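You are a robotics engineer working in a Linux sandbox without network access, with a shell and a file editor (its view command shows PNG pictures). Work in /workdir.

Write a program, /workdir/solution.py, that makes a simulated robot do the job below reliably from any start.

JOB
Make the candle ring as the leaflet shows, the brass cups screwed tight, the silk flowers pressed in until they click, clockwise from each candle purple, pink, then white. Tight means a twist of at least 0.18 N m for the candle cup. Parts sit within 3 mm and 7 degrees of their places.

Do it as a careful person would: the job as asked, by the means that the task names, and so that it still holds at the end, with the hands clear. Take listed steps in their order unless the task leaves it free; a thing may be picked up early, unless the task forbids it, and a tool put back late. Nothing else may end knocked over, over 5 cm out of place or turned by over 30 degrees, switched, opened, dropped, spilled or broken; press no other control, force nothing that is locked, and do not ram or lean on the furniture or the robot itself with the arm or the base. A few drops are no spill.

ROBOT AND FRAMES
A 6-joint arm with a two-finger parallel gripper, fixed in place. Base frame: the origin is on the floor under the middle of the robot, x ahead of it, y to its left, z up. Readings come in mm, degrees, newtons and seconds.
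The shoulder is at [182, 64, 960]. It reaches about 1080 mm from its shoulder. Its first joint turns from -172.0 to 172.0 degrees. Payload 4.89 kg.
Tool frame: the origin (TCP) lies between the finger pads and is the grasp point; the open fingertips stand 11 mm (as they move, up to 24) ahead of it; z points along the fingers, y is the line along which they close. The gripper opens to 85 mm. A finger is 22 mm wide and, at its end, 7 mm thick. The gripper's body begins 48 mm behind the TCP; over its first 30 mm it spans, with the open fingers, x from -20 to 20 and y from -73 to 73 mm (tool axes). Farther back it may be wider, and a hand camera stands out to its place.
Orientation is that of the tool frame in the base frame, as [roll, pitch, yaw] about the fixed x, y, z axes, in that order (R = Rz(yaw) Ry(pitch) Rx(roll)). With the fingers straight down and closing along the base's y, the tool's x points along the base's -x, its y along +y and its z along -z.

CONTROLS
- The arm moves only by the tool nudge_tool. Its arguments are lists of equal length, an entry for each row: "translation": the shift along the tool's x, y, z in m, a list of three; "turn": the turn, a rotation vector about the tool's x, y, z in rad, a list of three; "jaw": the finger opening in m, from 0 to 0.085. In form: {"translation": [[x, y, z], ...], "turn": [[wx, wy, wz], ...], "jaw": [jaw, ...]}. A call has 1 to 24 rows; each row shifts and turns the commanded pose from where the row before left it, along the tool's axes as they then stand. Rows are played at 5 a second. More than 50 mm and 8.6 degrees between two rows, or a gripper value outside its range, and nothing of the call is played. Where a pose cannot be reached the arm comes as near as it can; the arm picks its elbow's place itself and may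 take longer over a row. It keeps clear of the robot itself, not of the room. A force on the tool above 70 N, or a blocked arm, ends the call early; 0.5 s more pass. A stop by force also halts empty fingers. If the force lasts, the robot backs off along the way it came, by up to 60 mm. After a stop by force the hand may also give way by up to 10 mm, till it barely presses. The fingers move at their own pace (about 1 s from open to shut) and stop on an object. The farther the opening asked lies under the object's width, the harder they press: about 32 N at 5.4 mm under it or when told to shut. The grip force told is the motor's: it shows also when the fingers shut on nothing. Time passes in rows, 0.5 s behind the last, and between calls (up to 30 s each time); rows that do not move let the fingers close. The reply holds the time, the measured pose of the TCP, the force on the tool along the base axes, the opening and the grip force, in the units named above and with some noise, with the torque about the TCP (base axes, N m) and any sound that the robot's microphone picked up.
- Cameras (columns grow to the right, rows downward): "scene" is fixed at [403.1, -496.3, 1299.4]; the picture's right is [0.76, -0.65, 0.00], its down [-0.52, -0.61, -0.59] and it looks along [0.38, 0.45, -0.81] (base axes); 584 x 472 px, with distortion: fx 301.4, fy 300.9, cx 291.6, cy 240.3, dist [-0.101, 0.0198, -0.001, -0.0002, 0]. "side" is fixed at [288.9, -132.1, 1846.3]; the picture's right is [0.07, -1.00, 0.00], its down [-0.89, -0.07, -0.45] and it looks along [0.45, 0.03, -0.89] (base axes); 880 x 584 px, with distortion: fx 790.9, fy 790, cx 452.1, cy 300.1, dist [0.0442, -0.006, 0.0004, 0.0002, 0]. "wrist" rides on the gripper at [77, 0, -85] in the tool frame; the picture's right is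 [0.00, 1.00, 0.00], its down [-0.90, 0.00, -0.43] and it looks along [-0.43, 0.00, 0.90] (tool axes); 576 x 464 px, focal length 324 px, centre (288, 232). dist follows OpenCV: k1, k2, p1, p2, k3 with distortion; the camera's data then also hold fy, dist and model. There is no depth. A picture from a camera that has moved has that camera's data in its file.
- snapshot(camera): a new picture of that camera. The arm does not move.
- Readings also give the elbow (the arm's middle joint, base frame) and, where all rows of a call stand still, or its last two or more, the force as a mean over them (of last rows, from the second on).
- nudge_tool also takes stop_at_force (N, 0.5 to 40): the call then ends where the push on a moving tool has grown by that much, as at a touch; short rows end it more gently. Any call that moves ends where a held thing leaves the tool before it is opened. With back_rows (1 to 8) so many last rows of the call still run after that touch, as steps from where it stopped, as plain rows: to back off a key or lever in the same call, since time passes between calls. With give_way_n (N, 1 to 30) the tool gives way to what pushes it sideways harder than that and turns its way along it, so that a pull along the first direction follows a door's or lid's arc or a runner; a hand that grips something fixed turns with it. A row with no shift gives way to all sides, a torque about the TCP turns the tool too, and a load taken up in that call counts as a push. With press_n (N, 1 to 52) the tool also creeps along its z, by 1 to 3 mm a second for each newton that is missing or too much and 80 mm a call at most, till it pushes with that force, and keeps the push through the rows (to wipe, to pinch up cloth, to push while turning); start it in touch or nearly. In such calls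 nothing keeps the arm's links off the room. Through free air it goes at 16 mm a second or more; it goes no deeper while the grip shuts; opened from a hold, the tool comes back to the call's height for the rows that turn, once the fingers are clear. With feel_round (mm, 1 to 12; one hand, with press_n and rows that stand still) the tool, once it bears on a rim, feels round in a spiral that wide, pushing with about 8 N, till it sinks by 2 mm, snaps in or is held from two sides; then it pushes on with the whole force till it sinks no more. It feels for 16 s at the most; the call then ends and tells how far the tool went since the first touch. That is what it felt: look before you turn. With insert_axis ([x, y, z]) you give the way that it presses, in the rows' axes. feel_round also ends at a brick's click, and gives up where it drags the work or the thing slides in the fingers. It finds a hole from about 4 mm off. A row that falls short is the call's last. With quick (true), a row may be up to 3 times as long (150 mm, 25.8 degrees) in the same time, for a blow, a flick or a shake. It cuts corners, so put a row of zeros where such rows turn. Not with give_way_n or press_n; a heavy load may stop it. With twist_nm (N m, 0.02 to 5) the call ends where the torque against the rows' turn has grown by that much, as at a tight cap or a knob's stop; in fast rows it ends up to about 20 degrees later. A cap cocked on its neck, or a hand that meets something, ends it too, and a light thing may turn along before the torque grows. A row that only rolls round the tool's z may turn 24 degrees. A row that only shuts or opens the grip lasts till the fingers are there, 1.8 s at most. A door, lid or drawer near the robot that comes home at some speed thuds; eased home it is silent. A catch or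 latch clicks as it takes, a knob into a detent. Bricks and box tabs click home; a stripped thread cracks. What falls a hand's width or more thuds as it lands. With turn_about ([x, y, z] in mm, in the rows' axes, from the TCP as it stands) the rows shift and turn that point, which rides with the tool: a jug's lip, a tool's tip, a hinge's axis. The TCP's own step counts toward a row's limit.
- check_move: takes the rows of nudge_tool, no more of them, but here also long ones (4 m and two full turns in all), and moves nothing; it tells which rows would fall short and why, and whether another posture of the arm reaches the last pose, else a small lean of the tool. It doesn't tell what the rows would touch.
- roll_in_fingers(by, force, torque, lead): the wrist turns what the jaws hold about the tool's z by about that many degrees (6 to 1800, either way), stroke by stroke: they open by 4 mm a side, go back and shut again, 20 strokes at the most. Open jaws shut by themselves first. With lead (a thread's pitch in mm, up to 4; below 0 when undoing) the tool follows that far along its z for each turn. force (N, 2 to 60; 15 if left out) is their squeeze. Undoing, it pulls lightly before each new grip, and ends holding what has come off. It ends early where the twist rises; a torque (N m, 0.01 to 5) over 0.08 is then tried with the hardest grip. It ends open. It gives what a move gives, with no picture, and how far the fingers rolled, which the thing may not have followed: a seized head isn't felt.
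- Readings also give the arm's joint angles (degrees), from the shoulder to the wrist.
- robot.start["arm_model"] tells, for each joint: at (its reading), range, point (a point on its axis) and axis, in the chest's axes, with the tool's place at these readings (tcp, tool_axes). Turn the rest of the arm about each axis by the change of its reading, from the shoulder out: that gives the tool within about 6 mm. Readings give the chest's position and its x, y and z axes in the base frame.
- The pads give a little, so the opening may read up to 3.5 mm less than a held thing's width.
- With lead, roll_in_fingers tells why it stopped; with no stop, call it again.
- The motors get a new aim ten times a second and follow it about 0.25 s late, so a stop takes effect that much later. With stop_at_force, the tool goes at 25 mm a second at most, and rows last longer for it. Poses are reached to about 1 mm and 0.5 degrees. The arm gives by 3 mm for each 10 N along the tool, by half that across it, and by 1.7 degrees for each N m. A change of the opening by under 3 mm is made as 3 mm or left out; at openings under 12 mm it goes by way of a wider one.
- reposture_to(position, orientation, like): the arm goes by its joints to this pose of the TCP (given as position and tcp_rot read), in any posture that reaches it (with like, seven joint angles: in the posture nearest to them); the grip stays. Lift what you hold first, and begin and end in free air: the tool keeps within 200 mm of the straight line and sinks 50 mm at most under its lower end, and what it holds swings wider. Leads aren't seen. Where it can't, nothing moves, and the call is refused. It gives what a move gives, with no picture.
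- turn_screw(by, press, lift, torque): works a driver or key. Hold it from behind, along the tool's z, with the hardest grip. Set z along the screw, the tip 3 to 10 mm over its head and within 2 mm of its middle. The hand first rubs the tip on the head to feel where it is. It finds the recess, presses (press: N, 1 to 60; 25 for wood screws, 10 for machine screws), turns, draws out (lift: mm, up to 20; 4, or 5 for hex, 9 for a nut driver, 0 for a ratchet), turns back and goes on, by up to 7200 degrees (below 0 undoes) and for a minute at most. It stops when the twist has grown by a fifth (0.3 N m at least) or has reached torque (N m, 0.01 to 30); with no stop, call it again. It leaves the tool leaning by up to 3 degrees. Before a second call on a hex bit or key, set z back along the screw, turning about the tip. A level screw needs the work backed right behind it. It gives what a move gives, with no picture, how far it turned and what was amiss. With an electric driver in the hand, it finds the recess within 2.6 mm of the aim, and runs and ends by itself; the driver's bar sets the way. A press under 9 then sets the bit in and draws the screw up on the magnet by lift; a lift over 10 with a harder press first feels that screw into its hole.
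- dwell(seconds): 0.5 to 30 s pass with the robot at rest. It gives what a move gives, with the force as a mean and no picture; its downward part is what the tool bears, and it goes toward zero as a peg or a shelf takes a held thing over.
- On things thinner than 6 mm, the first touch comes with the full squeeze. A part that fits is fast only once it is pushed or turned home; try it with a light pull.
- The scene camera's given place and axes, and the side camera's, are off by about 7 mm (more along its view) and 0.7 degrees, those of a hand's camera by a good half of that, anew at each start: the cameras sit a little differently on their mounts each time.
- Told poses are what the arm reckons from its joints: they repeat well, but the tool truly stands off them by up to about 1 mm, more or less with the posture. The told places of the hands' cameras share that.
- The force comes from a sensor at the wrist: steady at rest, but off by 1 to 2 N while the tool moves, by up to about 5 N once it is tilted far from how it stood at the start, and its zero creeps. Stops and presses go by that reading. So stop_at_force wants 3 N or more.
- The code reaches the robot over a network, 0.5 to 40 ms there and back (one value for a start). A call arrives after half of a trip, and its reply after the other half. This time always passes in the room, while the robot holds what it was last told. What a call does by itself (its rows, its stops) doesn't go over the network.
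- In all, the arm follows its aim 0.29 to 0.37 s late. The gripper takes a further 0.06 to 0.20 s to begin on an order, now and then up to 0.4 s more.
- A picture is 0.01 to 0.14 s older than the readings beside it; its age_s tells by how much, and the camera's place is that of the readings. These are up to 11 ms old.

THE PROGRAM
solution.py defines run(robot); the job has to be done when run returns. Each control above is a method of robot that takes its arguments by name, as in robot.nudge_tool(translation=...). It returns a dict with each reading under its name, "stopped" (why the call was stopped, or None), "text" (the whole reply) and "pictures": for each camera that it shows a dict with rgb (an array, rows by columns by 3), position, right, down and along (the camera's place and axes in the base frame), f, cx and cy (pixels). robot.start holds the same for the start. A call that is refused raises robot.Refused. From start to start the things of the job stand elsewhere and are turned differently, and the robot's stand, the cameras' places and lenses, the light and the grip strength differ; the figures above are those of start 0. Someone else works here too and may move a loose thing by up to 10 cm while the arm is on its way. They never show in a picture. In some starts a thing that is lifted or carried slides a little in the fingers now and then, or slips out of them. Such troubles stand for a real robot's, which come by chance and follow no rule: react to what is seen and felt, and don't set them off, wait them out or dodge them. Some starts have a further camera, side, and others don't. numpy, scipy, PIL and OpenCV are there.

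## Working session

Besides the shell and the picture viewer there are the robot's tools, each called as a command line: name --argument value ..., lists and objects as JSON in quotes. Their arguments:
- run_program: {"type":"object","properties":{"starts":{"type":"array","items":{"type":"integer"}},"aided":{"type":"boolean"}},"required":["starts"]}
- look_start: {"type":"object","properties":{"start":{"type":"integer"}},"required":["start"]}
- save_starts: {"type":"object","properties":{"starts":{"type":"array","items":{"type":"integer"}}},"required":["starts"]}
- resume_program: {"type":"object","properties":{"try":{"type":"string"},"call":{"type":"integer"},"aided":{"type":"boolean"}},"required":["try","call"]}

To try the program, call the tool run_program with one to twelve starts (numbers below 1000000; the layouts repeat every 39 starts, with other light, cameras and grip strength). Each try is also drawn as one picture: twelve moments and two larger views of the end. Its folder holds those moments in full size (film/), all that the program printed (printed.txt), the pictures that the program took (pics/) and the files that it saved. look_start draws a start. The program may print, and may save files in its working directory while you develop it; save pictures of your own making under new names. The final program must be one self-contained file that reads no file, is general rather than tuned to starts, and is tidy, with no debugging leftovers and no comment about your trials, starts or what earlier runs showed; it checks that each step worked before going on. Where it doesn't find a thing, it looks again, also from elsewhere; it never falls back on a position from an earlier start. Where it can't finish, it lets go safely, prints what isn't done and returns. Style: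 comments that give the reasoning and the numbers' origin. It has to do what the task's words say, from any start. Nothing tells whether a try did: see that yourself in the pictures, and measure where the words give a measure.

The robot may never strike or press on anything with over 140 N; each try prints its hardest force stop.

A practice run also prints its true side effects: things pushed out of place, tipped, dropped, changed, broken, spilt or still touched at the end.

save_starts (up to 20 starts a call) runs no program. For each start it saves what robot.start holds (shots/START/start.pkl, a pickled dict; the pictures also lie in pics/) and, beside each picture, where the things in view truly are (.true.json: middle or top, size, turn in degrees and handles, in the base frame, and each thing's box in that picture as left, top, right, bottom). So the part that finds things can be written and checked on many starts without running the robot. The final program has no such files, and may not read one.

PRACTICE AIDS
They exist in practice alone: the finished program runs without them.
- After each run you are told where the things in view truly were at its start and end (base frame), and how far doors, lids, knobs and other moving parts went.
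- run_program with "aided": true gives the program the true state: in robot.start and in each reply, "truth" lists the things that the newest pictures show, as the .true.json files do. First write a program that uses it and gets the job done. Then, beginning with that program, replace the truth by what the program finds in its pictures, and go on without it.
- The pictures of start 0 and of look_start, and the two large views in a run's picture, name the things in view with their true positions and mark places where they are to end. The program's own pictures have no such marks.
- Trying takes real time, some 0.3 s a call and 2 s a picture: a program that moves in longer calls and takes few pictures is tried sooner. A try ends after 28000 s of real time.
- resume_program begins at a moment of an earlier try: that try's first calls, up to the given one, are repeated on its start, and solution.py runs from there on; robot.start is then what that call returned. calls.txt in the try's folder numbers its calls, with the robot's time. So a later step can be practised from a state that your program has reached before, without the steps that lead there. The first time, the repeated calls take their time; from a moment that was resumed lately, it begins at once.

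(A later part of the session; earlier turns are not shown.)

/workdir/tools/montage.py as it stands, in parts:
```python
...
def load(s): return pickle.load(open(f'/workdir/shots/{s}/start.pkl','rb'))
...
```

View /workdir/v/a.png

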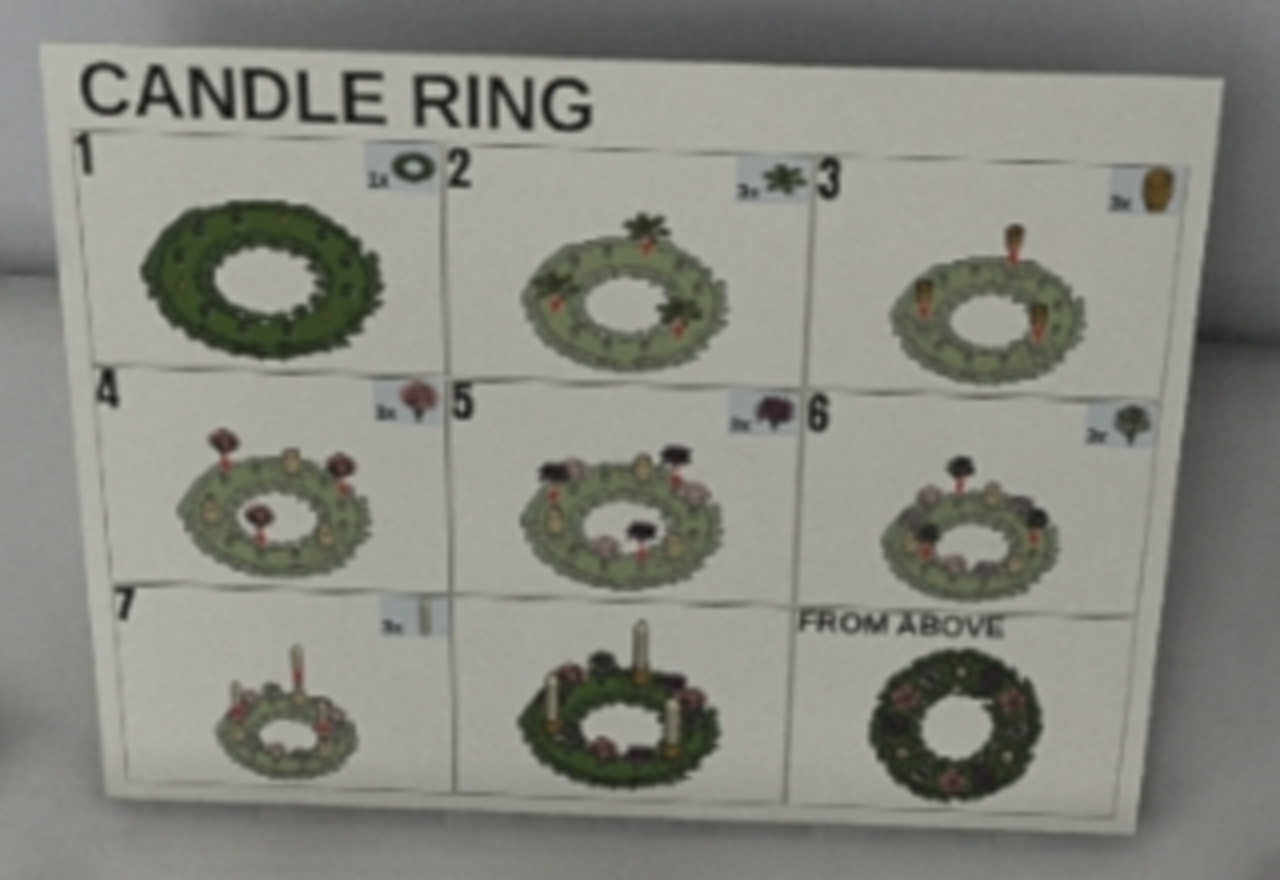

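View /workdir/v/b.png

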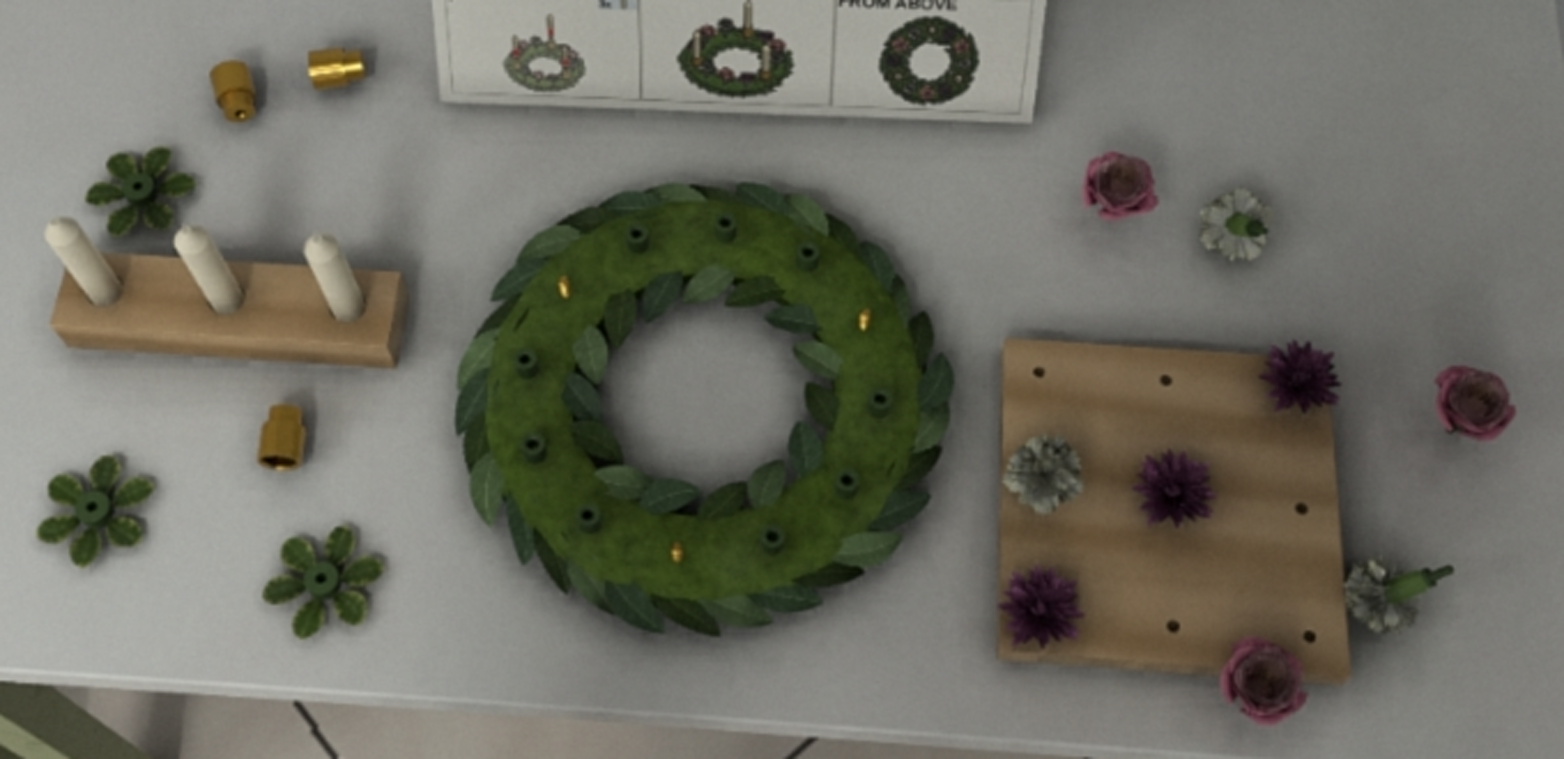

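```bash
cd /workdir; python3 - <<'EOF'
import json,glob,collections
for s in range(40):
    seen={}
    for c in ['side','scene','wrist']:
        for t in json.load(open(f'shots/{s}/pics/000_{c}.true.json'))['things']:
            seen[(t['name'],tuple(t['centre']))]=t
    print('---',s)
    by=collections.defaultdict(list)
    for (n,c),t in sorted(seen.items()):
        by[n].append(f"{[int(x) for x in c]}y{int(t['yaw'])}t{t['tilt']}")
    for n in by: print('  ',n, ' '.join(by[n]))
EOF
```

```text
--- 0
   candle cup [707, 212, 754]y4t90 [963, 295, 754]y-157t90 [990, 226, 754]y-76t90
   dinner candle [793, 180, 811]y-90t0 [793, 260, 811]y-90t0 [793, 340, 811]y-90t0
   leaf collar [616, 171, 746]y169t0 [652, 323, 746]y60t0 [884, 347, 746]y-77t0
   moss ring [755, -55, 761]y87t0
   silk chrysanthemum [622, -272, 767]y-90t0 [704, -354, 767]y-90t0 [786, -436, 767]y-90t0
   silk rose [585, -402, 771]y-72t0 [773, -541, 771]y-58t0 [914, -323, 771]y151t0
--- 1
   candle cup [726, 184, 754]y151t90 [884, 286, 754]y-170t90 [899, 116, 754]y124t90
   dinner candle [796, 277, 811]y-86t0 [801, 198, 811]y-86t0 [806, 118, 811]y-86t0
   leaf collar [607, 103, 746]y-90t0 [697, 274, 746]y-70t0 [724, 390, 746]y-5t0
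   moss ring [736, -116, 761]y-91t0
   silk chrysanthemum [622, -322, 767]y-90t0 [929, -535, 761]y-164t0 [942, -406, 761]y-98t0
   silk rose [607, -597, 771]y30t0 [622, -406, 777]y-90t0 [851, -369, 771]y60t0
--- 2
   candle cup [493, 345, 754]y-28t90 [529, 175, 754]y-3t90 [693, 415, 754]y-100t90
   dinner candle [633, 282, 811]y-88t0 [636, 202, 811]y-88t0 [639, 122, 811]y-88t0
   leaf collar [489, 248, 746]y-2t0 [581, 402, 746]y-173t0 [726, 205, 746]y-3t0
   moss ring [594, -99, 761]y-89t0
   silk chrysanthemum [458, -322, 767]y-88t0 [469, -604, 761]y39t0 [579, -612, 761]y-103t0
   silk rose [461, -405, 777]y-88t0 [694, -565, 771]y-119t0 [750, -374, 771]y124t0
--- 3
   candle cup [599, 515, 754]y179t90 [680, 309, 754]y-151t90 [702, 196, 754]y-156t90
   dinner candle [787, 211, 811]y-92t0 [789, 290, 811]y-92t0 [792, 370, 811]y-92t0
   leaf collar [611, 207, 746]y-93t0 [619, 384, 746]y1t0 [899, 286, 746]y56t0
   moss ring [768, -7, 761]y-88t0
   silk chrysanthemum [622, -223, 767]y-90t0 [692, -519, 761]y116t0 [907, -379, 761]y-172t0
   silk rose [594, -470, 771]y-64t0 [622, -306, 777]y-90t0 [865, -266, 771]y106t0
--- 4
   candle cup [568, 354, 754]y-177t90 [860, 143, 754]y79t90 [943, 186, 754]y-60t90
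   dinner candle [731, 171, 811]y-92t0 [735, 251, 811]y-92t0 [738, 331, 811]y-92t0
   leaf collar [573, 166, 746]y-93t0 [610, 270, 746]y-86t0 [613, 452, 746]y152t0
   moss ring [722, -57, 761]y-90t0
   silk chrysanthemum [550, -264, 767]y-92t0 [629, -349, 767]y-92t0 [640, -508, 761]y-94t0
   silk rose [548, -348, 777]y-92t0 [551, -561, 771]y-91t0 [715, -272, 777]y-92t0
--- 5
   candle cup [597, 207, 754]y-154t90 [685, 405, 754]y94t90 [881, 228, 754]y134t90
   dinner candle [684, 138, 811]y-90t0 [684, 218, 811]y-90t0 [684, 298, 811]y-90t0
   leaf collar [505, 286, 746]y-23t0 [561, 420, 746]y-50t0 [598, 117, 746]y-84t0
   moss ring [657, -110, 761]y-91t0
   silk chrysanthemum [521, -323, 767]y-90t0 [530, -600, 761]y179t0 [685, -487, 767]y-90t0
   silk rose [522, -406, 777]y-90t0 [604, -488, 777]y-90t0 [686, -324, 777]y-90t0
--- 6
   candle cup [620, 106, 754]y-118t90 [622, 212, 754]y-114t90 [812, 245, 754]y79t90
   dinner candle [692, 212, 811]y-89t0 [692, 292, 811]y-89t0 [693, 132, 811]y-89t0
   leaf collar [521, 240, 746]y-91t0 [544, 103, 746]y-94t0 [609, 391, 746]y145t0
   moss ring [659, -102, 761]y-91t0
   silk chrysanthemum [522, -322, 767]y-90t0 [686, -486, 767]y-90t0 [782, -350, 761]y97t0
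   silk rose [522, -406, 777]y-90t0 [789, -526, 771]y84t0 [840, -433, 771]y94t0
--- 7
   candle cup [653, 498, 754]y-139t90 [777, 350, 754]y152t90 [1034, 273, 754]y-65t90
   dinner candle [843, 280, 811]y-90t0 [843, 360, 811]y-90t0 [843, 440, 811]y-90t0
   leaf collar [678, 250, 746]y-90t0 [682, 355, 746]y64t0 [946, 411, 746]y-177t0
   moss ring [798, 40, 761]y-88t0
   silk chrysanthemum [653, -177, 767]y-92t0 [733, -261, 767]y-92t0 [895, -344, 761]y120t0
   silk rose [651, -260, 777]y-92t0 [841, -459, 771]y39t0 [941, -256, 771]y-71t0
--- 8
   candle cup [582, 413, 754]y-34t90 [676, 415, 754]y179t90 [687, 489, 754]y89t90
   dinner candle [770, 370, 811]y-84t0 [779, 290, 811]y-84t0 [788, 211, 811]y-84t0
   leaf collar [647, 204, 746]y-88t0 [673, 306, 746]y-107t0 [876, 403, 746]y179t0
   moss ring [738, -15, 761]y-89t0
   silk chrysanthemum [622, -222, 767]y-90t0 [704, -304, 767]y-90t0 [984, -232, 761]y-77t0
   silk rose [622, -306, 777]y-90t0 [800, -510, 771]y-104t0 [993, -346, 771]y53t0
--- 9
   candle cup [549, 263, 754]y166t90 [623, 580, 754]y179t90 [756, 403, 754]y-87t90
   dinner candle [671, 299, 811]y-90t0 [671, 379, 811]y-90t0 [671, 459, 811]y-90t0
   leaf collar [519, 483, 746]y-120t0 [553, 356, 746]y-88t0 [881, 248, 746]y171t0
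   moss ring [656, 63, 761]y-89t0
   silk chrysanthemum [522, -172, 767]y-90t0 [726, -163, 761]y-44t0 [800, -425, 761]y-128t0
   silk rose [522, -256, 777]y-90t0 [583, -472, 771]y173t0 [803, -253, 771]y-18t0
--- 10
   candle cup [523, 347, 754]y162t90 [804, 387, 754]y-40t90 [858, 237, 754]y129t90
   dinner candle [724, 316, 811]y-82t0 [736, 237, 811]y-82t0 [747, 158, 811]y-82t0
   leaf collar [602, 134, 746]y-86t0 [625, 241, 746]y-41t0 [630, 394, 746]y-72t0
   moss ring [704, -100, 761]y-90t0
   silk chrysanthemum [533, -314, 761]y-44t0 [654, -395, 767]y-90t0 [870, -309, 761]y96t0
   silk rose [665, -578, 771]y-101t0 [782, -563, 771]y81t0 [834, -435, 771]y-25t0
--- 11
   candle cup [647, 370, 754]y-17t90 [705, 79, 758]y-93t0 [939, 150, 754]y2t90
   dinner candle [782, 246, 811]y-85t0 [789, 166, 811]y-85t0 [796, 87, 811]y-85t0
   leaf collar [613, 59, 746]y-82t0 [680, 270, 746]y-76t0 [751, 380, 746]y159t0
   moss ring [739, -161, 761]y-94t0
   silk chrysanthemum [704, -454, 767]y-90t0 [786, -536, 767]y-90t0 [865, -392, 761]y155t0
   silk rose [622, -456, 777]y-90t0 [704, -538, 777]y-90t0 [979, -524, 771]y24t0
--- 12
   candle cup [681, 256, 754]y-128t90 [685, 389, 754]y-103t90 [837, 282, 754]y129t90
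   dinner candle [747, 279, 811]y-93t0 [751, 359, 811]y-93t0 [755, 439, 811]y-93t0
   leaf collar [602, 265, 746]y-77t0 [603, 367, 746]y12t0 [634, 487, 746]y-115t0
   moss ring [704, 50, 761]y-90t0
   silk chrysanthemum [654, -254, 767]y-90t0 [736, -336, 767]y-90t0 [817, -314, 761]y-25t0
   silk rose [553, -457, 771]y-105t0 [654, -338, 777]y-90t0 [841, -192, 771]y141t0
--- 13
   candle cup [606, 195, 754]y34t90 [624, 291, 754]y-151t90 [849, 190, 754]y-97t90
   dinner candle [700, 358, 811]y-89t0 [701, 198, 811]y-89t0 [701, 278, 811]y-89t0
   leaf collar [519, 301, 746]y-87t0 [532, 158, 746]y-92t0 [541, 429, 746]y108t0
   moss ring [641, -54, 761]y-89t0
   silk chrysanthemum [470, -518, 761]y-164t0 [574, -575, 761]y-150t0 [686, -436, 767]y-90t0
   silk rose [522, -356, 777]y-90t0 [686, -274, 777]y-90t0 [691, -567, 771]y99t0
--- 14
   candle cup [508, 396, 754]y6t90 [602, 340, 754]y113t90 [834, 241, 754]y146t90
   dinner candle [686, 202, 811]y-100t0 [700, 280, 811]y-100t0 [713, 359, 811]y-100t0
   leaf collar [505, 313, 746]y-1t0 [543, 164, 746]y-91t0 [666, 479, 746]y85t0
   moss ring [665, -62, 761]y-90t0
   silk chrysanthemum [505, -271, 767]y-88t0 [699, -475, 761]y-68t0 [786, -373, 761]y156t0
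   silk rose [508, -354, 777]y-88t0 [548, -569, 771]y-29t0 [669, -267, 777]y-88t0
--- 15
   candle cup [546, 386, 754]y-132t90 [651, 160, 754]y70t90 [909, 226, 754]y69t90
   dinner candle [740, 113, 811]y-94t0 [746, 193, 811]y-94t0 [752, 273, 811]y-94t0
   leaf collar [563, 208, 746]y-91t0 [578, 100, 746]y-90t0 [635, 322, 746]y-128t0
   moss ring [719, -111, 761]y-91t0
   silk chrysanthemum [572, -322, 767]y-90t0 [654, -404, 767]y-90t0 [736, -486, 767]y-90t0
   silk rose [507, -480, 771]y148t0 [654, -488, 777]y-90t0 [821, -336, 771]y58t0
--- 16
   candle cup [617, 195, 754]y36t90 [654, 320, 754]y-84t90 [791, 93, 754]y-165t90
   dinner candle [707, 246, 811]y-90t0 [708, 86, 811]y-90t0 [708, 166, 811]y-90t0
   leaf collar [506, 59, 746]y-89t0 [527, 162, 746]y-77t0 [562, 337, 746]y-30t0
   moss ring [643, -156, 761]y-88t0
   silk chrysanthemum [507, -386, 767]y-86t0 [594, -462, 767]y-86t0 [863, -475, 761]y81t0
   silk rose [513, -469, 777]y-86t0 [601, -545, 777]y-86t0 [671, -375, 777]y-86t0
--- 17
   candle cup [538, 468, 754]y90t90 [640, 455, 754]y-114t90 [647, 541, 754]y-100t90
   dinner candle [718, 431, 811]y-81t0 [731, 352, 811]y-81t0 [743, 273, 811]y-81t0
   leaf collar [570, 582, 746]y-171t0 [596, 332, 746]y-110t0 [948, 353, 746]y-148t0
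   moss ring [704, 50, 761]y-90t0
   silk chrysanthemum [558, -160, 767]y-96t0 [613, -444, 761]y30t0 [770, -464, 761]y-140t0
   silk rose [550, -243, 777]y-96t0 [817, -249, 771]y89t0 [836, -169, 771]y152t0
--- 18
   candle cup [510, 349, 754]y161t90 [633, 493, 754]y-75t90 [857, 313, 754]y40t90
   dinner candle [751, 379, 811]y-89t0 [752, 299, 811]y-89t0 [753, 219, 811]y-89t0
   leaf collar [605, 268, 746]y-61t0 [625, 382, 746]y3t0 [864, 464, 746]y177t0
   moss ring [700, -5, 761]y-88t0
   silk chrysanthemum [567, -217, 767]y-90t0 [649, -299, 767]y-90t0 [768, -397, 761]y143t0
   silk rose [567, -300, 777]y-90t0 [649, -382, 777]y-90t0 [869, -324, 771]y31t0
--- 19
   candle cup [647, 356, 754]y-178t90 [816, 252, 754]y-67t90 [843, 374, 754]y-177t90
   dinner candle [731, 249, 811]y-93t0 [735, 328, 811]y-93t0 [739, 408, 811]y-93t0
   leaf collar [562, 334, 746]y-78t0 [600, 462, 746]y158t0 [638, 210, 746]y-96t0
   moss ring [704, 0, 761]y-90t0
   silk chrysanthemum [652, -290, 767]y-92t0 [731, -375, 767]y-92t0 [869, -219, 761]y-146t0
   silk rose [570, -289, 777]y-92t0 [699, -500, 771]y-25t0 [882, -333, 771]y5t0
--- 20
   candle cup [629, 366, 754]y-95t90 [935, 358, 754]y6t90 [997, 294, 754]y148t90
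   dinner candle [793, 230, 811]y-90t0 [793, 310, 811]y-90t0 [793, 390, 811]y-90t0
   leaf collar [613, 222, 746]y-95t0 [708, 232, 746]y83t0 [769, 521, 746]y111t0
   moss ring [754, 0, 761]y-90t0
   silk chrysanthemum [615, -498, 761]y33t0 [703, -288, 767]y-92t0 [723, -489, 761]y60t0
   silk rose [621, -287, 777]y-92t0 [700, -371, 777]y-92t0 [788, -210, 777]y-92t0
--- 21
   candle cup [693, 339, 754]y-139t90 [756, 300, 754]y44t90 [765, 513, 754]y-116t90
   dinner candle [868, 375, 811]y-76t0 [887, 298, 811]y-76t0 [906, 220, 811]y-76t0
   leaf collar [603, 354, 746]y26t0 [626, 232, 746]y-88t0 [667, 506, 746]y87t0
   moss ring [754, 0, 761]y-90t0
   silk chrysanthemum [611, -220, 767]y-90t0 [692, -302, 767]y-90t0 [774, -385, 767]y-90t0
   silk rose [568, -318, 771]y-142t0 [775, -222, 777]y-90t0 [872, -411, 771]y19t0
--- 22
   candle cup [589, 257, 754]y-109t90 [604, 115, 754]y154t90 [867, 271, 754]y-95t90
   dinner candle [689, 328, 811]y-89t0 [690, 248, 811]y-89t0 [691, 168, 811]y-89t0
   leaf collar [507, 251, 746]y159t0 [512, 118, 746]y-96t0 [544, 413, 746]y6t0
   moss ring [654, -100, 761]y-90t0
   silk chrysanthemum [479, -310, 761]y5t0 [604, -404, 767]y-90t0 [841, -429, 761]y22t0
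   silk rose [503, -588, 771]y-16t0 [522, -406, 777]y-90t0 [756, -320, 771]y83t0
--- 23
   candle cup [725, 380, 754]y14t90 [736, 258, 754]y-82t90 [805, 430, 754]y167t90
   dinner candle [845, 153, 811]y-90t0 [845, 233, 811]y-90t0 [845, 313, 811]y-90t0
   leaf collar [645, 161, 746]y62t0 [663, 296, 746]y175t0 [1016, 161, 746]y29t0
   moss ring [792, -90, 761]y0t0
   silk chrysanthemum [623, -539, 761]y164t0 [664, -337, 767]y-88t0 [956, -438, 761]y-25t0
   silk rose [668, -421, 777]y-88t0 [829, -333, 777]y-88t0 [883, -589, 771]y2t0
--- 24
   candle cup [655, 234, 758]y-76t0 [815, 249, 754]y-176t90 [934, 403, 754]y32t90
   dinner candle [745, 376, 811]y-89t0 [746, 296, 811]y-89t0 [748, 216, 811]y-89t0
   leaf collar [549, 313, 746]y-92t0 [581, 208, 746]y-88t0 [599, 448, 746]y-1t0
   moss ring [704, 0, 761]y-90t0
   silk chrysanthemum [679, -514, 761]y47t0 [838, -310, 761]y-101t0 [861, -396, 761]y-76t0
   silk rose [531, -268, 771]y-106t0 [658, -368, 777]y-88t0 [838, -211, 771]y79t0
--- 25
   candle cup [534, 392, 754]y11t90 [603, 238, 754]y103t90 [618, 357, 754]y56t90
   dinner candle [708, 251, 811]y-81t0 [721, 172, 811]y-81t0 [734, 93, 811]y-81t0
   leaf collar [533, 277, 746]y-88t0 [591, 156, 746]y12t0 [600, 54, 746]y-89t0
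   moss ring [662, -155, 761]y-90t0
   silk chrysanthemum [500, -363, 767]y-89t0 [587, -659, 761]y152t0 [858, -495, 761]y-106t0
   silk rose [502, -446, 777]y-89t0 [585, -527, 777]y-89t0 [664, -362, 777]y-89t0
--- 26
   candle cup [670, 499, 754]y12t90 [673, 245, 754]y154t90 [884, 220, 754]y38t90
   dinner candle [743, 230, 811]y-90t0 [743, 310, 811]y-90t0 [743, 390, 811]y-90t0
   leaf collar [560, 204, 746]y-92t0 [564, 339, 746]y-75t0 [663, 324, 746]y-83t0
   moss ring [704, 0, 761]y-90t0
   silk chrysanthemum [572, -222, 767]y-90t0 [818, -320, 761]y-70t0 [901, -410, 761]y104t0
   silk rose [530, -337, 771]y167t0 [679, -515, 771]y36t0 [736, -224, 777]y-90t0
--- 27
   candle cup [507, 208, 754]y174t90 [681, 258, 754]y-164t90 [685, 353, 754]y140t90
   dinner candle [771, 407, 811]y-72t0 [796, 331, 811]y-72t0 [822, 255, 811]y-72t0
   leaf collar [590, 240, 746]y-76t0 [602, 367, 746]y95t0 [649, 535, 746]y78t0
   moss ring [704, 0, 761]y-90t0
   silk chrysanthemum [549, -227, 767]y-89t0 [619, -489, 761]y114t0 [929, -215, 761]y67t0
   silk rose [550, -310, 777]y-89t0 [633, -392, 777]y-89t0 [819, -228, 771]y51t0
--- 28
   candle cup [713, 466, 754]y-119t90 [746, 226, 754]y-100t90 [801, 271, 754]y-125t90
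   dinner candle [623, 327, 811]y-83t0 [633, 248, 811]y-83t0 [643, 169, 811]y-83t0
   leaf collar [478, 150, 746]y-90t0 [527, 261, 746]y-160t0 [587, 428, 746]y-166t0
   moss ring [604, -50, 761]y-90t0
   silk chrysanthemum [446, -264, 767]y-87t0 [741, -485, 761]y18t0 [829, -290, 761]y-179t0
   silk rose [450, -347, 777]y-87t0 [519, -531, 771]y-26t0 [610, -258, 777]y-87t0
--- 29
   candle cup [551, 105, 754]y28t90 [684, 329, 754]y80t90 [750, 81, 754]y16t90
   dinner candle [627, 225, 811]y-87t0 [631, 145, 811]y-87t0 [635, 65, 811]y-87t0
   leaf collar [452, 176, 746]y94t0 [478, 50, 746]y-90t0 [513, 297, 746]y25t0
   moss ring [604, -150, 761]y-90t0
   silk chrysanthemum [531, -441, 767]y-87t0 [617, -518, 767]y-87t0 [702, -444, 761]y-142t0
   silk rose [450, -447, 777]y-87t0 [691, -360, 771]y9t0 [758, -611, 771]y-102t0
--- 30
   candle cup [650, 464, 754]y38t90 [712, 433, 754]y9t90 [891, 479, 754]y159t90
   dinner candle [820, 372, 811]y-84t0 [829, 292, 811]y-84t0 [838, 213, 811]y-84t0
   leaf collar [688, 240, 746]y-89t0 [707, 342, 746]y68t0 [970, 236, 746]y-106t0
   moss ring [804, 0, 761]y-90t0
   silk chrysanthemum [653, -205, 767]y-90t0 [705, -508, 761]y-4t0 [898, -437, 761]y166t0
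   silk rose [653, -288, 777]y-90t0 [735, -370, 777]y-90t0 [817, -206, 777]y-90t0
--- 31
   candle cup [574, 195, 754]y4t90 [709, 264, 754]y-71t90 [730, 422, 754]y-115t90
   dinner candle [643, 230, 811]y-90t0 [643, 310, 811]y-90t0 [643, 390, 811]y-90t0
   leaf collar [465, 207, 746]y-94t0 [553, 321, 746]y20t0 [577, 507, 746]y-53t0
   moss ring [610, -2, 761]y-89t0
   silk chrysanthemum [437, -501, 761]y167t0 [472, -222, 767]y-90t0 [554, -304, 767]y-90t0
   silk rose [430, -310, 771]y-175t0 [570, -481, 771]y3t0 [636, -224, 777]y-90t0
--- 32
   candle cup [490, 292, 754]y174t90 [607, 215, 754]y-61t90 [796, 206, 754]y-96t90
   dinner candle [693, 130, 811]y-90t0 [693, 210, 811]y-90t0 [693, 290, 811]y-90t0
   leaf collar [505, 218, 746]y-99t0 [550, 111, 746]y-93t0 [600, 403, 746]y-85t0
   moss ring [654, -100, 761]y-90t0
   silk chrysanthemum [518, -307, 767]y-90t0 [780, -617, 761]y-117t0 [837, -353, 761]y11t0
   silk rose [471, -424, 771]y-98t0 [606, -511, 771]y71t0 [682, -308, 777]y-90t0
--- 33
   candle cup [576, 343, 754]y112t90 [738, 379, 754]y123t90 [795, 212, 754]y-116t90
   dinner candle [644, 231, 811]y-94t0 [649, 311, 811]y-94t0 [655, 391, 811]y-94t0
   leaf collar [480, 225, 746]y-116t0 [484, 341, 746]y-89t0 [491, 447, 746]y31t0
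   moss ring [604, 0, 761]y-90t0
   silk chrysanthemum [456, -219, 767]y-89t0 [540, -300, 767]y-89t0 [815, -359, 761]y-157t0
   silk rose [456, -464, 771]y-83t0 [458, -303, 777]y-89t0 [717, -313, 771]y-61t0
--- 34
   candle cup [665, 203, 754]y-117t90 [818, 130, 754]y14t90 [838, 234, 754]y136t90
   dinner candle [732, 305, 811]y-89t0 [733, 225, 811]y-89t0 [735, 145, 811]y-89t0
   leaf collar [554, 240, 746]y84t0 [608, 347, 746]y88t0 [613, 101, 746]y-89t0
   moss ring [705, -106, 761]y-90t0
   silk chrysanthemum [610, -611, 761]y83t0 [724, -475, 767]y-89t0 [822, -482, 761]y58t0
   silk rose [559, -398, 777]y-89t0 [563, -529, 771]y28t0 [810, -351, 771]y117t0
--- 35
   candle cup [714, 421, 754]y-3t90 [775, 465, 754]y-83t90 [872, 168, 754]y-84t90
   dinner candle [684, 346, 811]y-89t0 [685, 266, 811]y-89t0 [687, 186, 811]y-89t0
   leaf collar [576, 414, 746]y52t0 [590, 275, 746]y-69t0 [604, 153, 746]y-89t0
   moss ring [700, -61, 761]y-92t0
   silk chrysanthemum [572, -272, 767]y-90t0 [736, -436, 767]y-90t0 [834, -304, 761]y45t0
   silk rose [576, -523, 771]y-78t0 [736, -274, 777]y-90t0 [838, -393, 771]y-7t0
--- 36
   candle cup [556, 330, 754]y169t90 [654, 432, 754]y-57t90 [736, 148, 754]y1t90
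   dinner candle [645, 321, 811]y-88t0 [647, 241, 811]y-88t0 [649, 161, 811]y-88t0
   leaf collar [468, 266, 746]y-90t0 [508, 425, 746]y9t0 [535, 165, 746]y-3t0
   moss ring [586, -56, 761]y-90t0
   silk chrysanthemum [478, -262, 767]y-93t0 [556, -348, 767]y-93t0 [754, -456, 761]y144t0
   silk rose [449, -508, 771]y-18t0 [641, -527, 771]y24t0 [642, -273, 777]y-93t0
--- 37
   candle cup [488, 342, 754]y176t90 [762, 164, 754]y-3t90 [824, 385, 754]y126t90
   dinner candle [678, 321, 811]y-86t0 [683, 241, 811]y-86t0 [688, 161, 811]y-86t0
   leaf collar [542, 155, 746]y-90t0 [544, 261, 746]y-149t0 [575, 432, 746]y56t0
   moss ring [654, -50, 761]y-90t0
   silk chrysanthemum [589, -371, 767]y-83t0 [673, -549, 761]y106t0 [698, -281, 761]y44t0
   silk rose [508, -382, 777]y-83t0 [599, -453, 777]y-83t0 [865, -435, 771]y-74t0
--- 38
   candle cup [458, 364, 754]y145t90 [572, 217, 754]y140t90 [712, 485, 754]y-29t90
   dinner candle [643, 230, 811]y-90t0 [643, 310, 811]y-90t0 [643, 390, 811]y-90t0
   leaf collar [467, 260, 746]y-154t0 [498, 476, 746]y-140t0 [786, 279, 746]y-157t0
   moss ring [625, 5, 761]y-92t0
   silk chrysanthemum [462, -223, 767]y-88t0 [547, -302, 767]y-88t0 [631, -381, 767]y-88t0
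   silk rose [620, -486, 771]y-83t0 [710, -272, 771]y73t0 [836, -362, 771]y-162t0
--- 39
   candle cup [707, 212, 754]y4t90 [963, 295, 754]y-157t90 [990, 226, 754]y-76t90
   dinner candle [793, 180, 811]y-90t0 [793, 260, 811]y-90t0 [793, 340, 811]y-90t0
   leaf collar [616, 171, 746]y169t0 [652, 323, 746]y60t0 [884, 347, 746]y-77t0
   moss ring [755, -55, 761]y87t0
   silk chrysanthemum [622, -272, 767]y-90t0 [704, -354, 767]y-90t0 [786, -436, 767]y-90t0
   silk rose [585, -402, 771]y-72t0 [773, -541, 771]y-58t0 [914, -323, 771]y151t0
```

```bash
cd /workdir; python3 - <<'EOF'
import pickle,cv2,numpy as np
for k in range(0,40,4):
    ims=[pickle.load(open(f'shots/{s}/start.pkl','rb'))['pictures']['side']['rgb'][:,:,::-1].copy() for s in range(k,k+4)]
    for i,im in enumerate(ims): cv2.putText(im,str(k+i),(5,25),0,1,(0,0,255),2)
    cv2.imwrite(f'v/side{k}.png',np.vstack([np.hstack(ims[:2]),np.hstack(ims[2:])]))
EOF
```

```text
(no output)
```

View /workdir/v/side0.png

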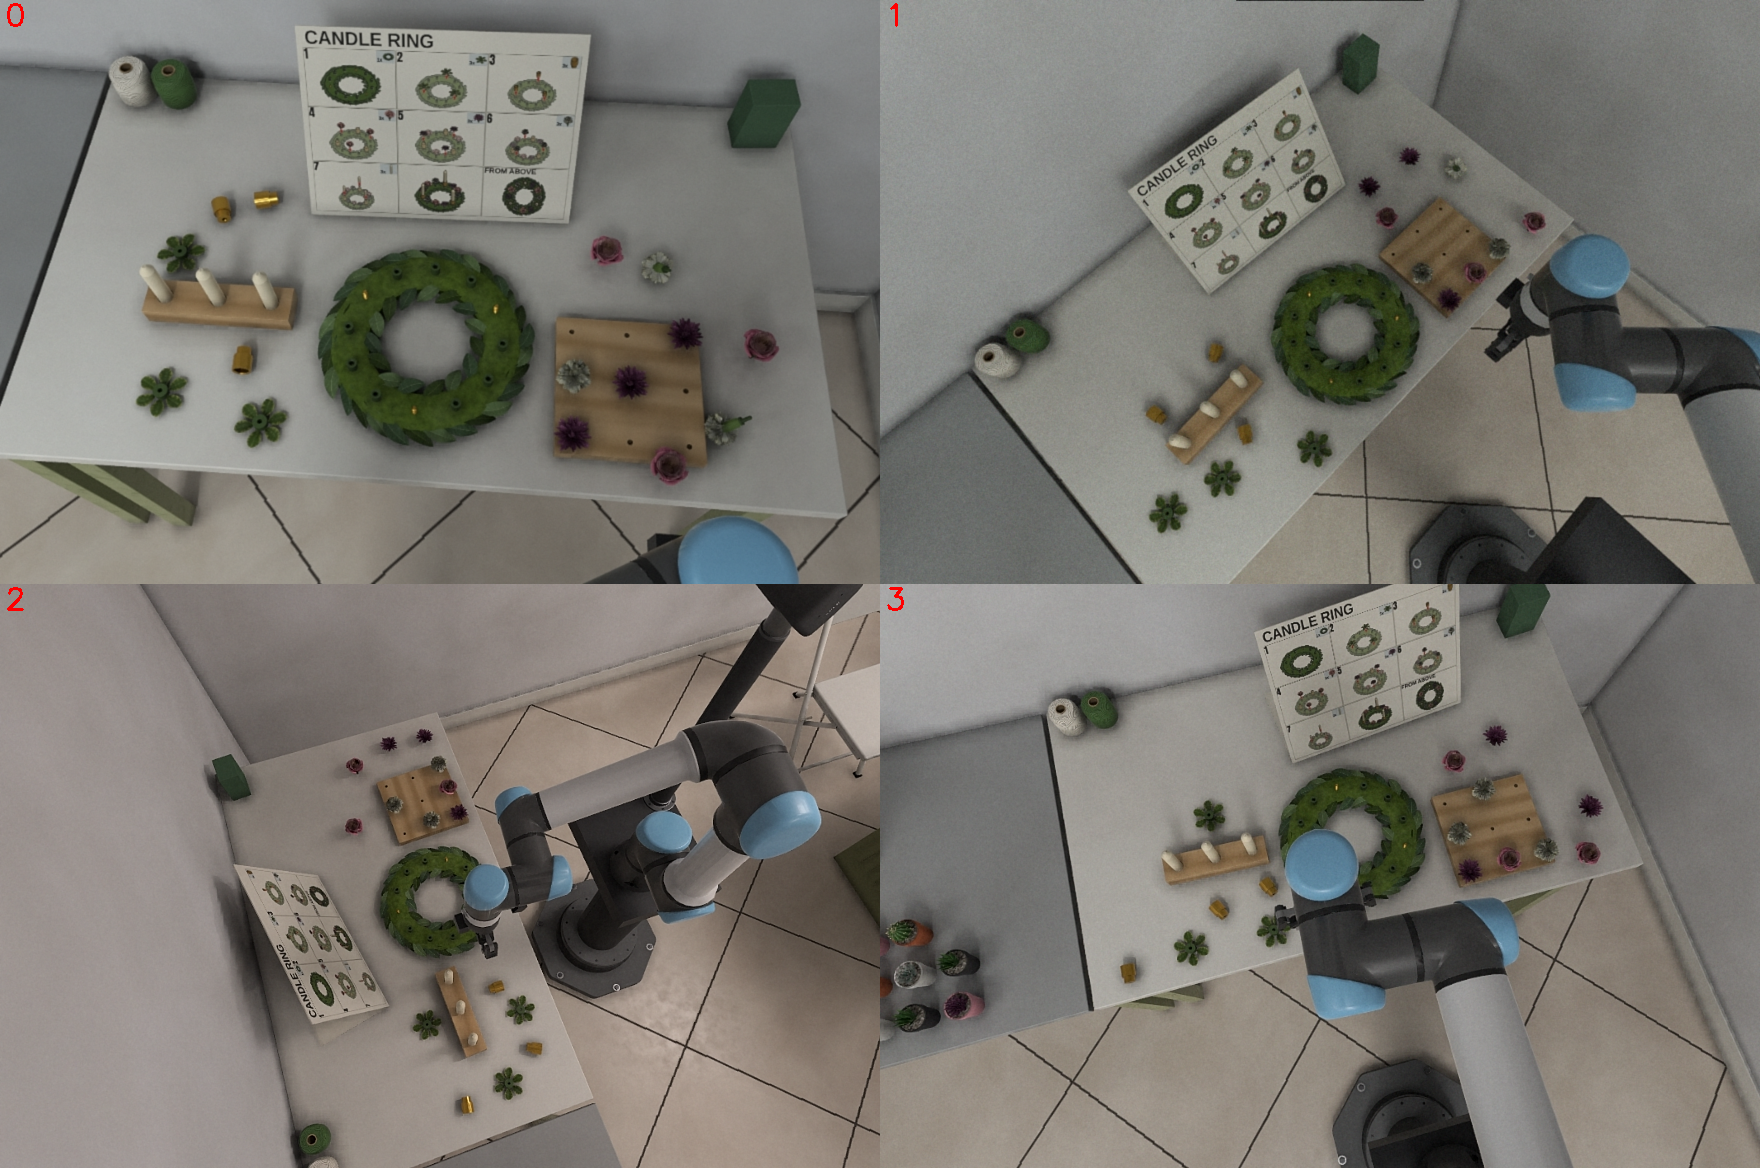

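```bash
cd /workdir; cat > tools/cam.py <<'EOF'
import numpy as np, cv2, pickle, json
def load(s): return pickle.load(open(f'/workdir/shots/{s}/start.pkl','rb'))
def truth(s):
    seen={}
    for c in ['side','scene','wrist']:
        for t in json.load(open(f'/workdir/shots/{s}/pics/000_{c}.true.json'))['things']:
            seen[(t['name'],tuple(t['centre']))]=t
    return list(seen.values())
def project(p,X):
    X=np.asarray(X,float)
    d=X-np.asarray(p['position'],float)
    z=d@np.asarray(p['along']); x=d@np.asarray(p['right'])/z; y=d@np.asarray(p['down'])/z
    if p.get('dist') is not None:
        k1,k2,p1,p2,k3=p['dist']; r2=x*x+y*y; g=1+k1*r2+k2*r2*r2+k3*r2**3
        x,y=x*g+2*p1*x*y+p2*(r2+2*x*x), y*g+p1*(r2+2*y*y)+2*p2*x*y
    return np.stack([p['f']*x+p['cx'],p.get('fy',p['f'])*y+p['cy']],-1)
def ortho(p,x0,x1,y0,y1,z,res=1.0):
    xs=np.arange(x1,x0,-res); ys=np.arange(y1,y0,-res)
    X=np.stack(np.broadcast_arrays(xs[:,None],ys[None,:],z),-1)
    uv=project(p,X).astype(np.float32)
    return cv2.remap(p['rgb'],uv[...,0],uv[...,1],cv2.INTER_CUBIC)
EOF
python3 - <<'EOF'
import sys; sys.path.insert(0,'/workdir/tools')
from cam import *
ims=[]
for s in range(40):
    d=load(s); r=[t for t in truth(s) if t['name']=='moss ring'][0]['centre']
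    im=ortho(d['pictures']['side'],r[0]-220,r[0]+300,r[1]-590,r[1]-150,760,1.1)[:,:,::-1].copy()
    im=np.clip(im*1.3,0,255).astype(np.uint8)
    cv2.putText(im,str(s),(5,25),0,1,(0,0,255),2); ims.append(im)
for k in range(3):
    sub=ims[k*15:(k+1)*15]
    while len(sub)%5: sub.append(sub[0]*0)
    cv2.imwrite(f'v/fl{k}.png',np.vstack([np.hstack(sub[i:i+5]) for i in range(0,len(sub),5)]))
EOF
```

```text
(no output)
```

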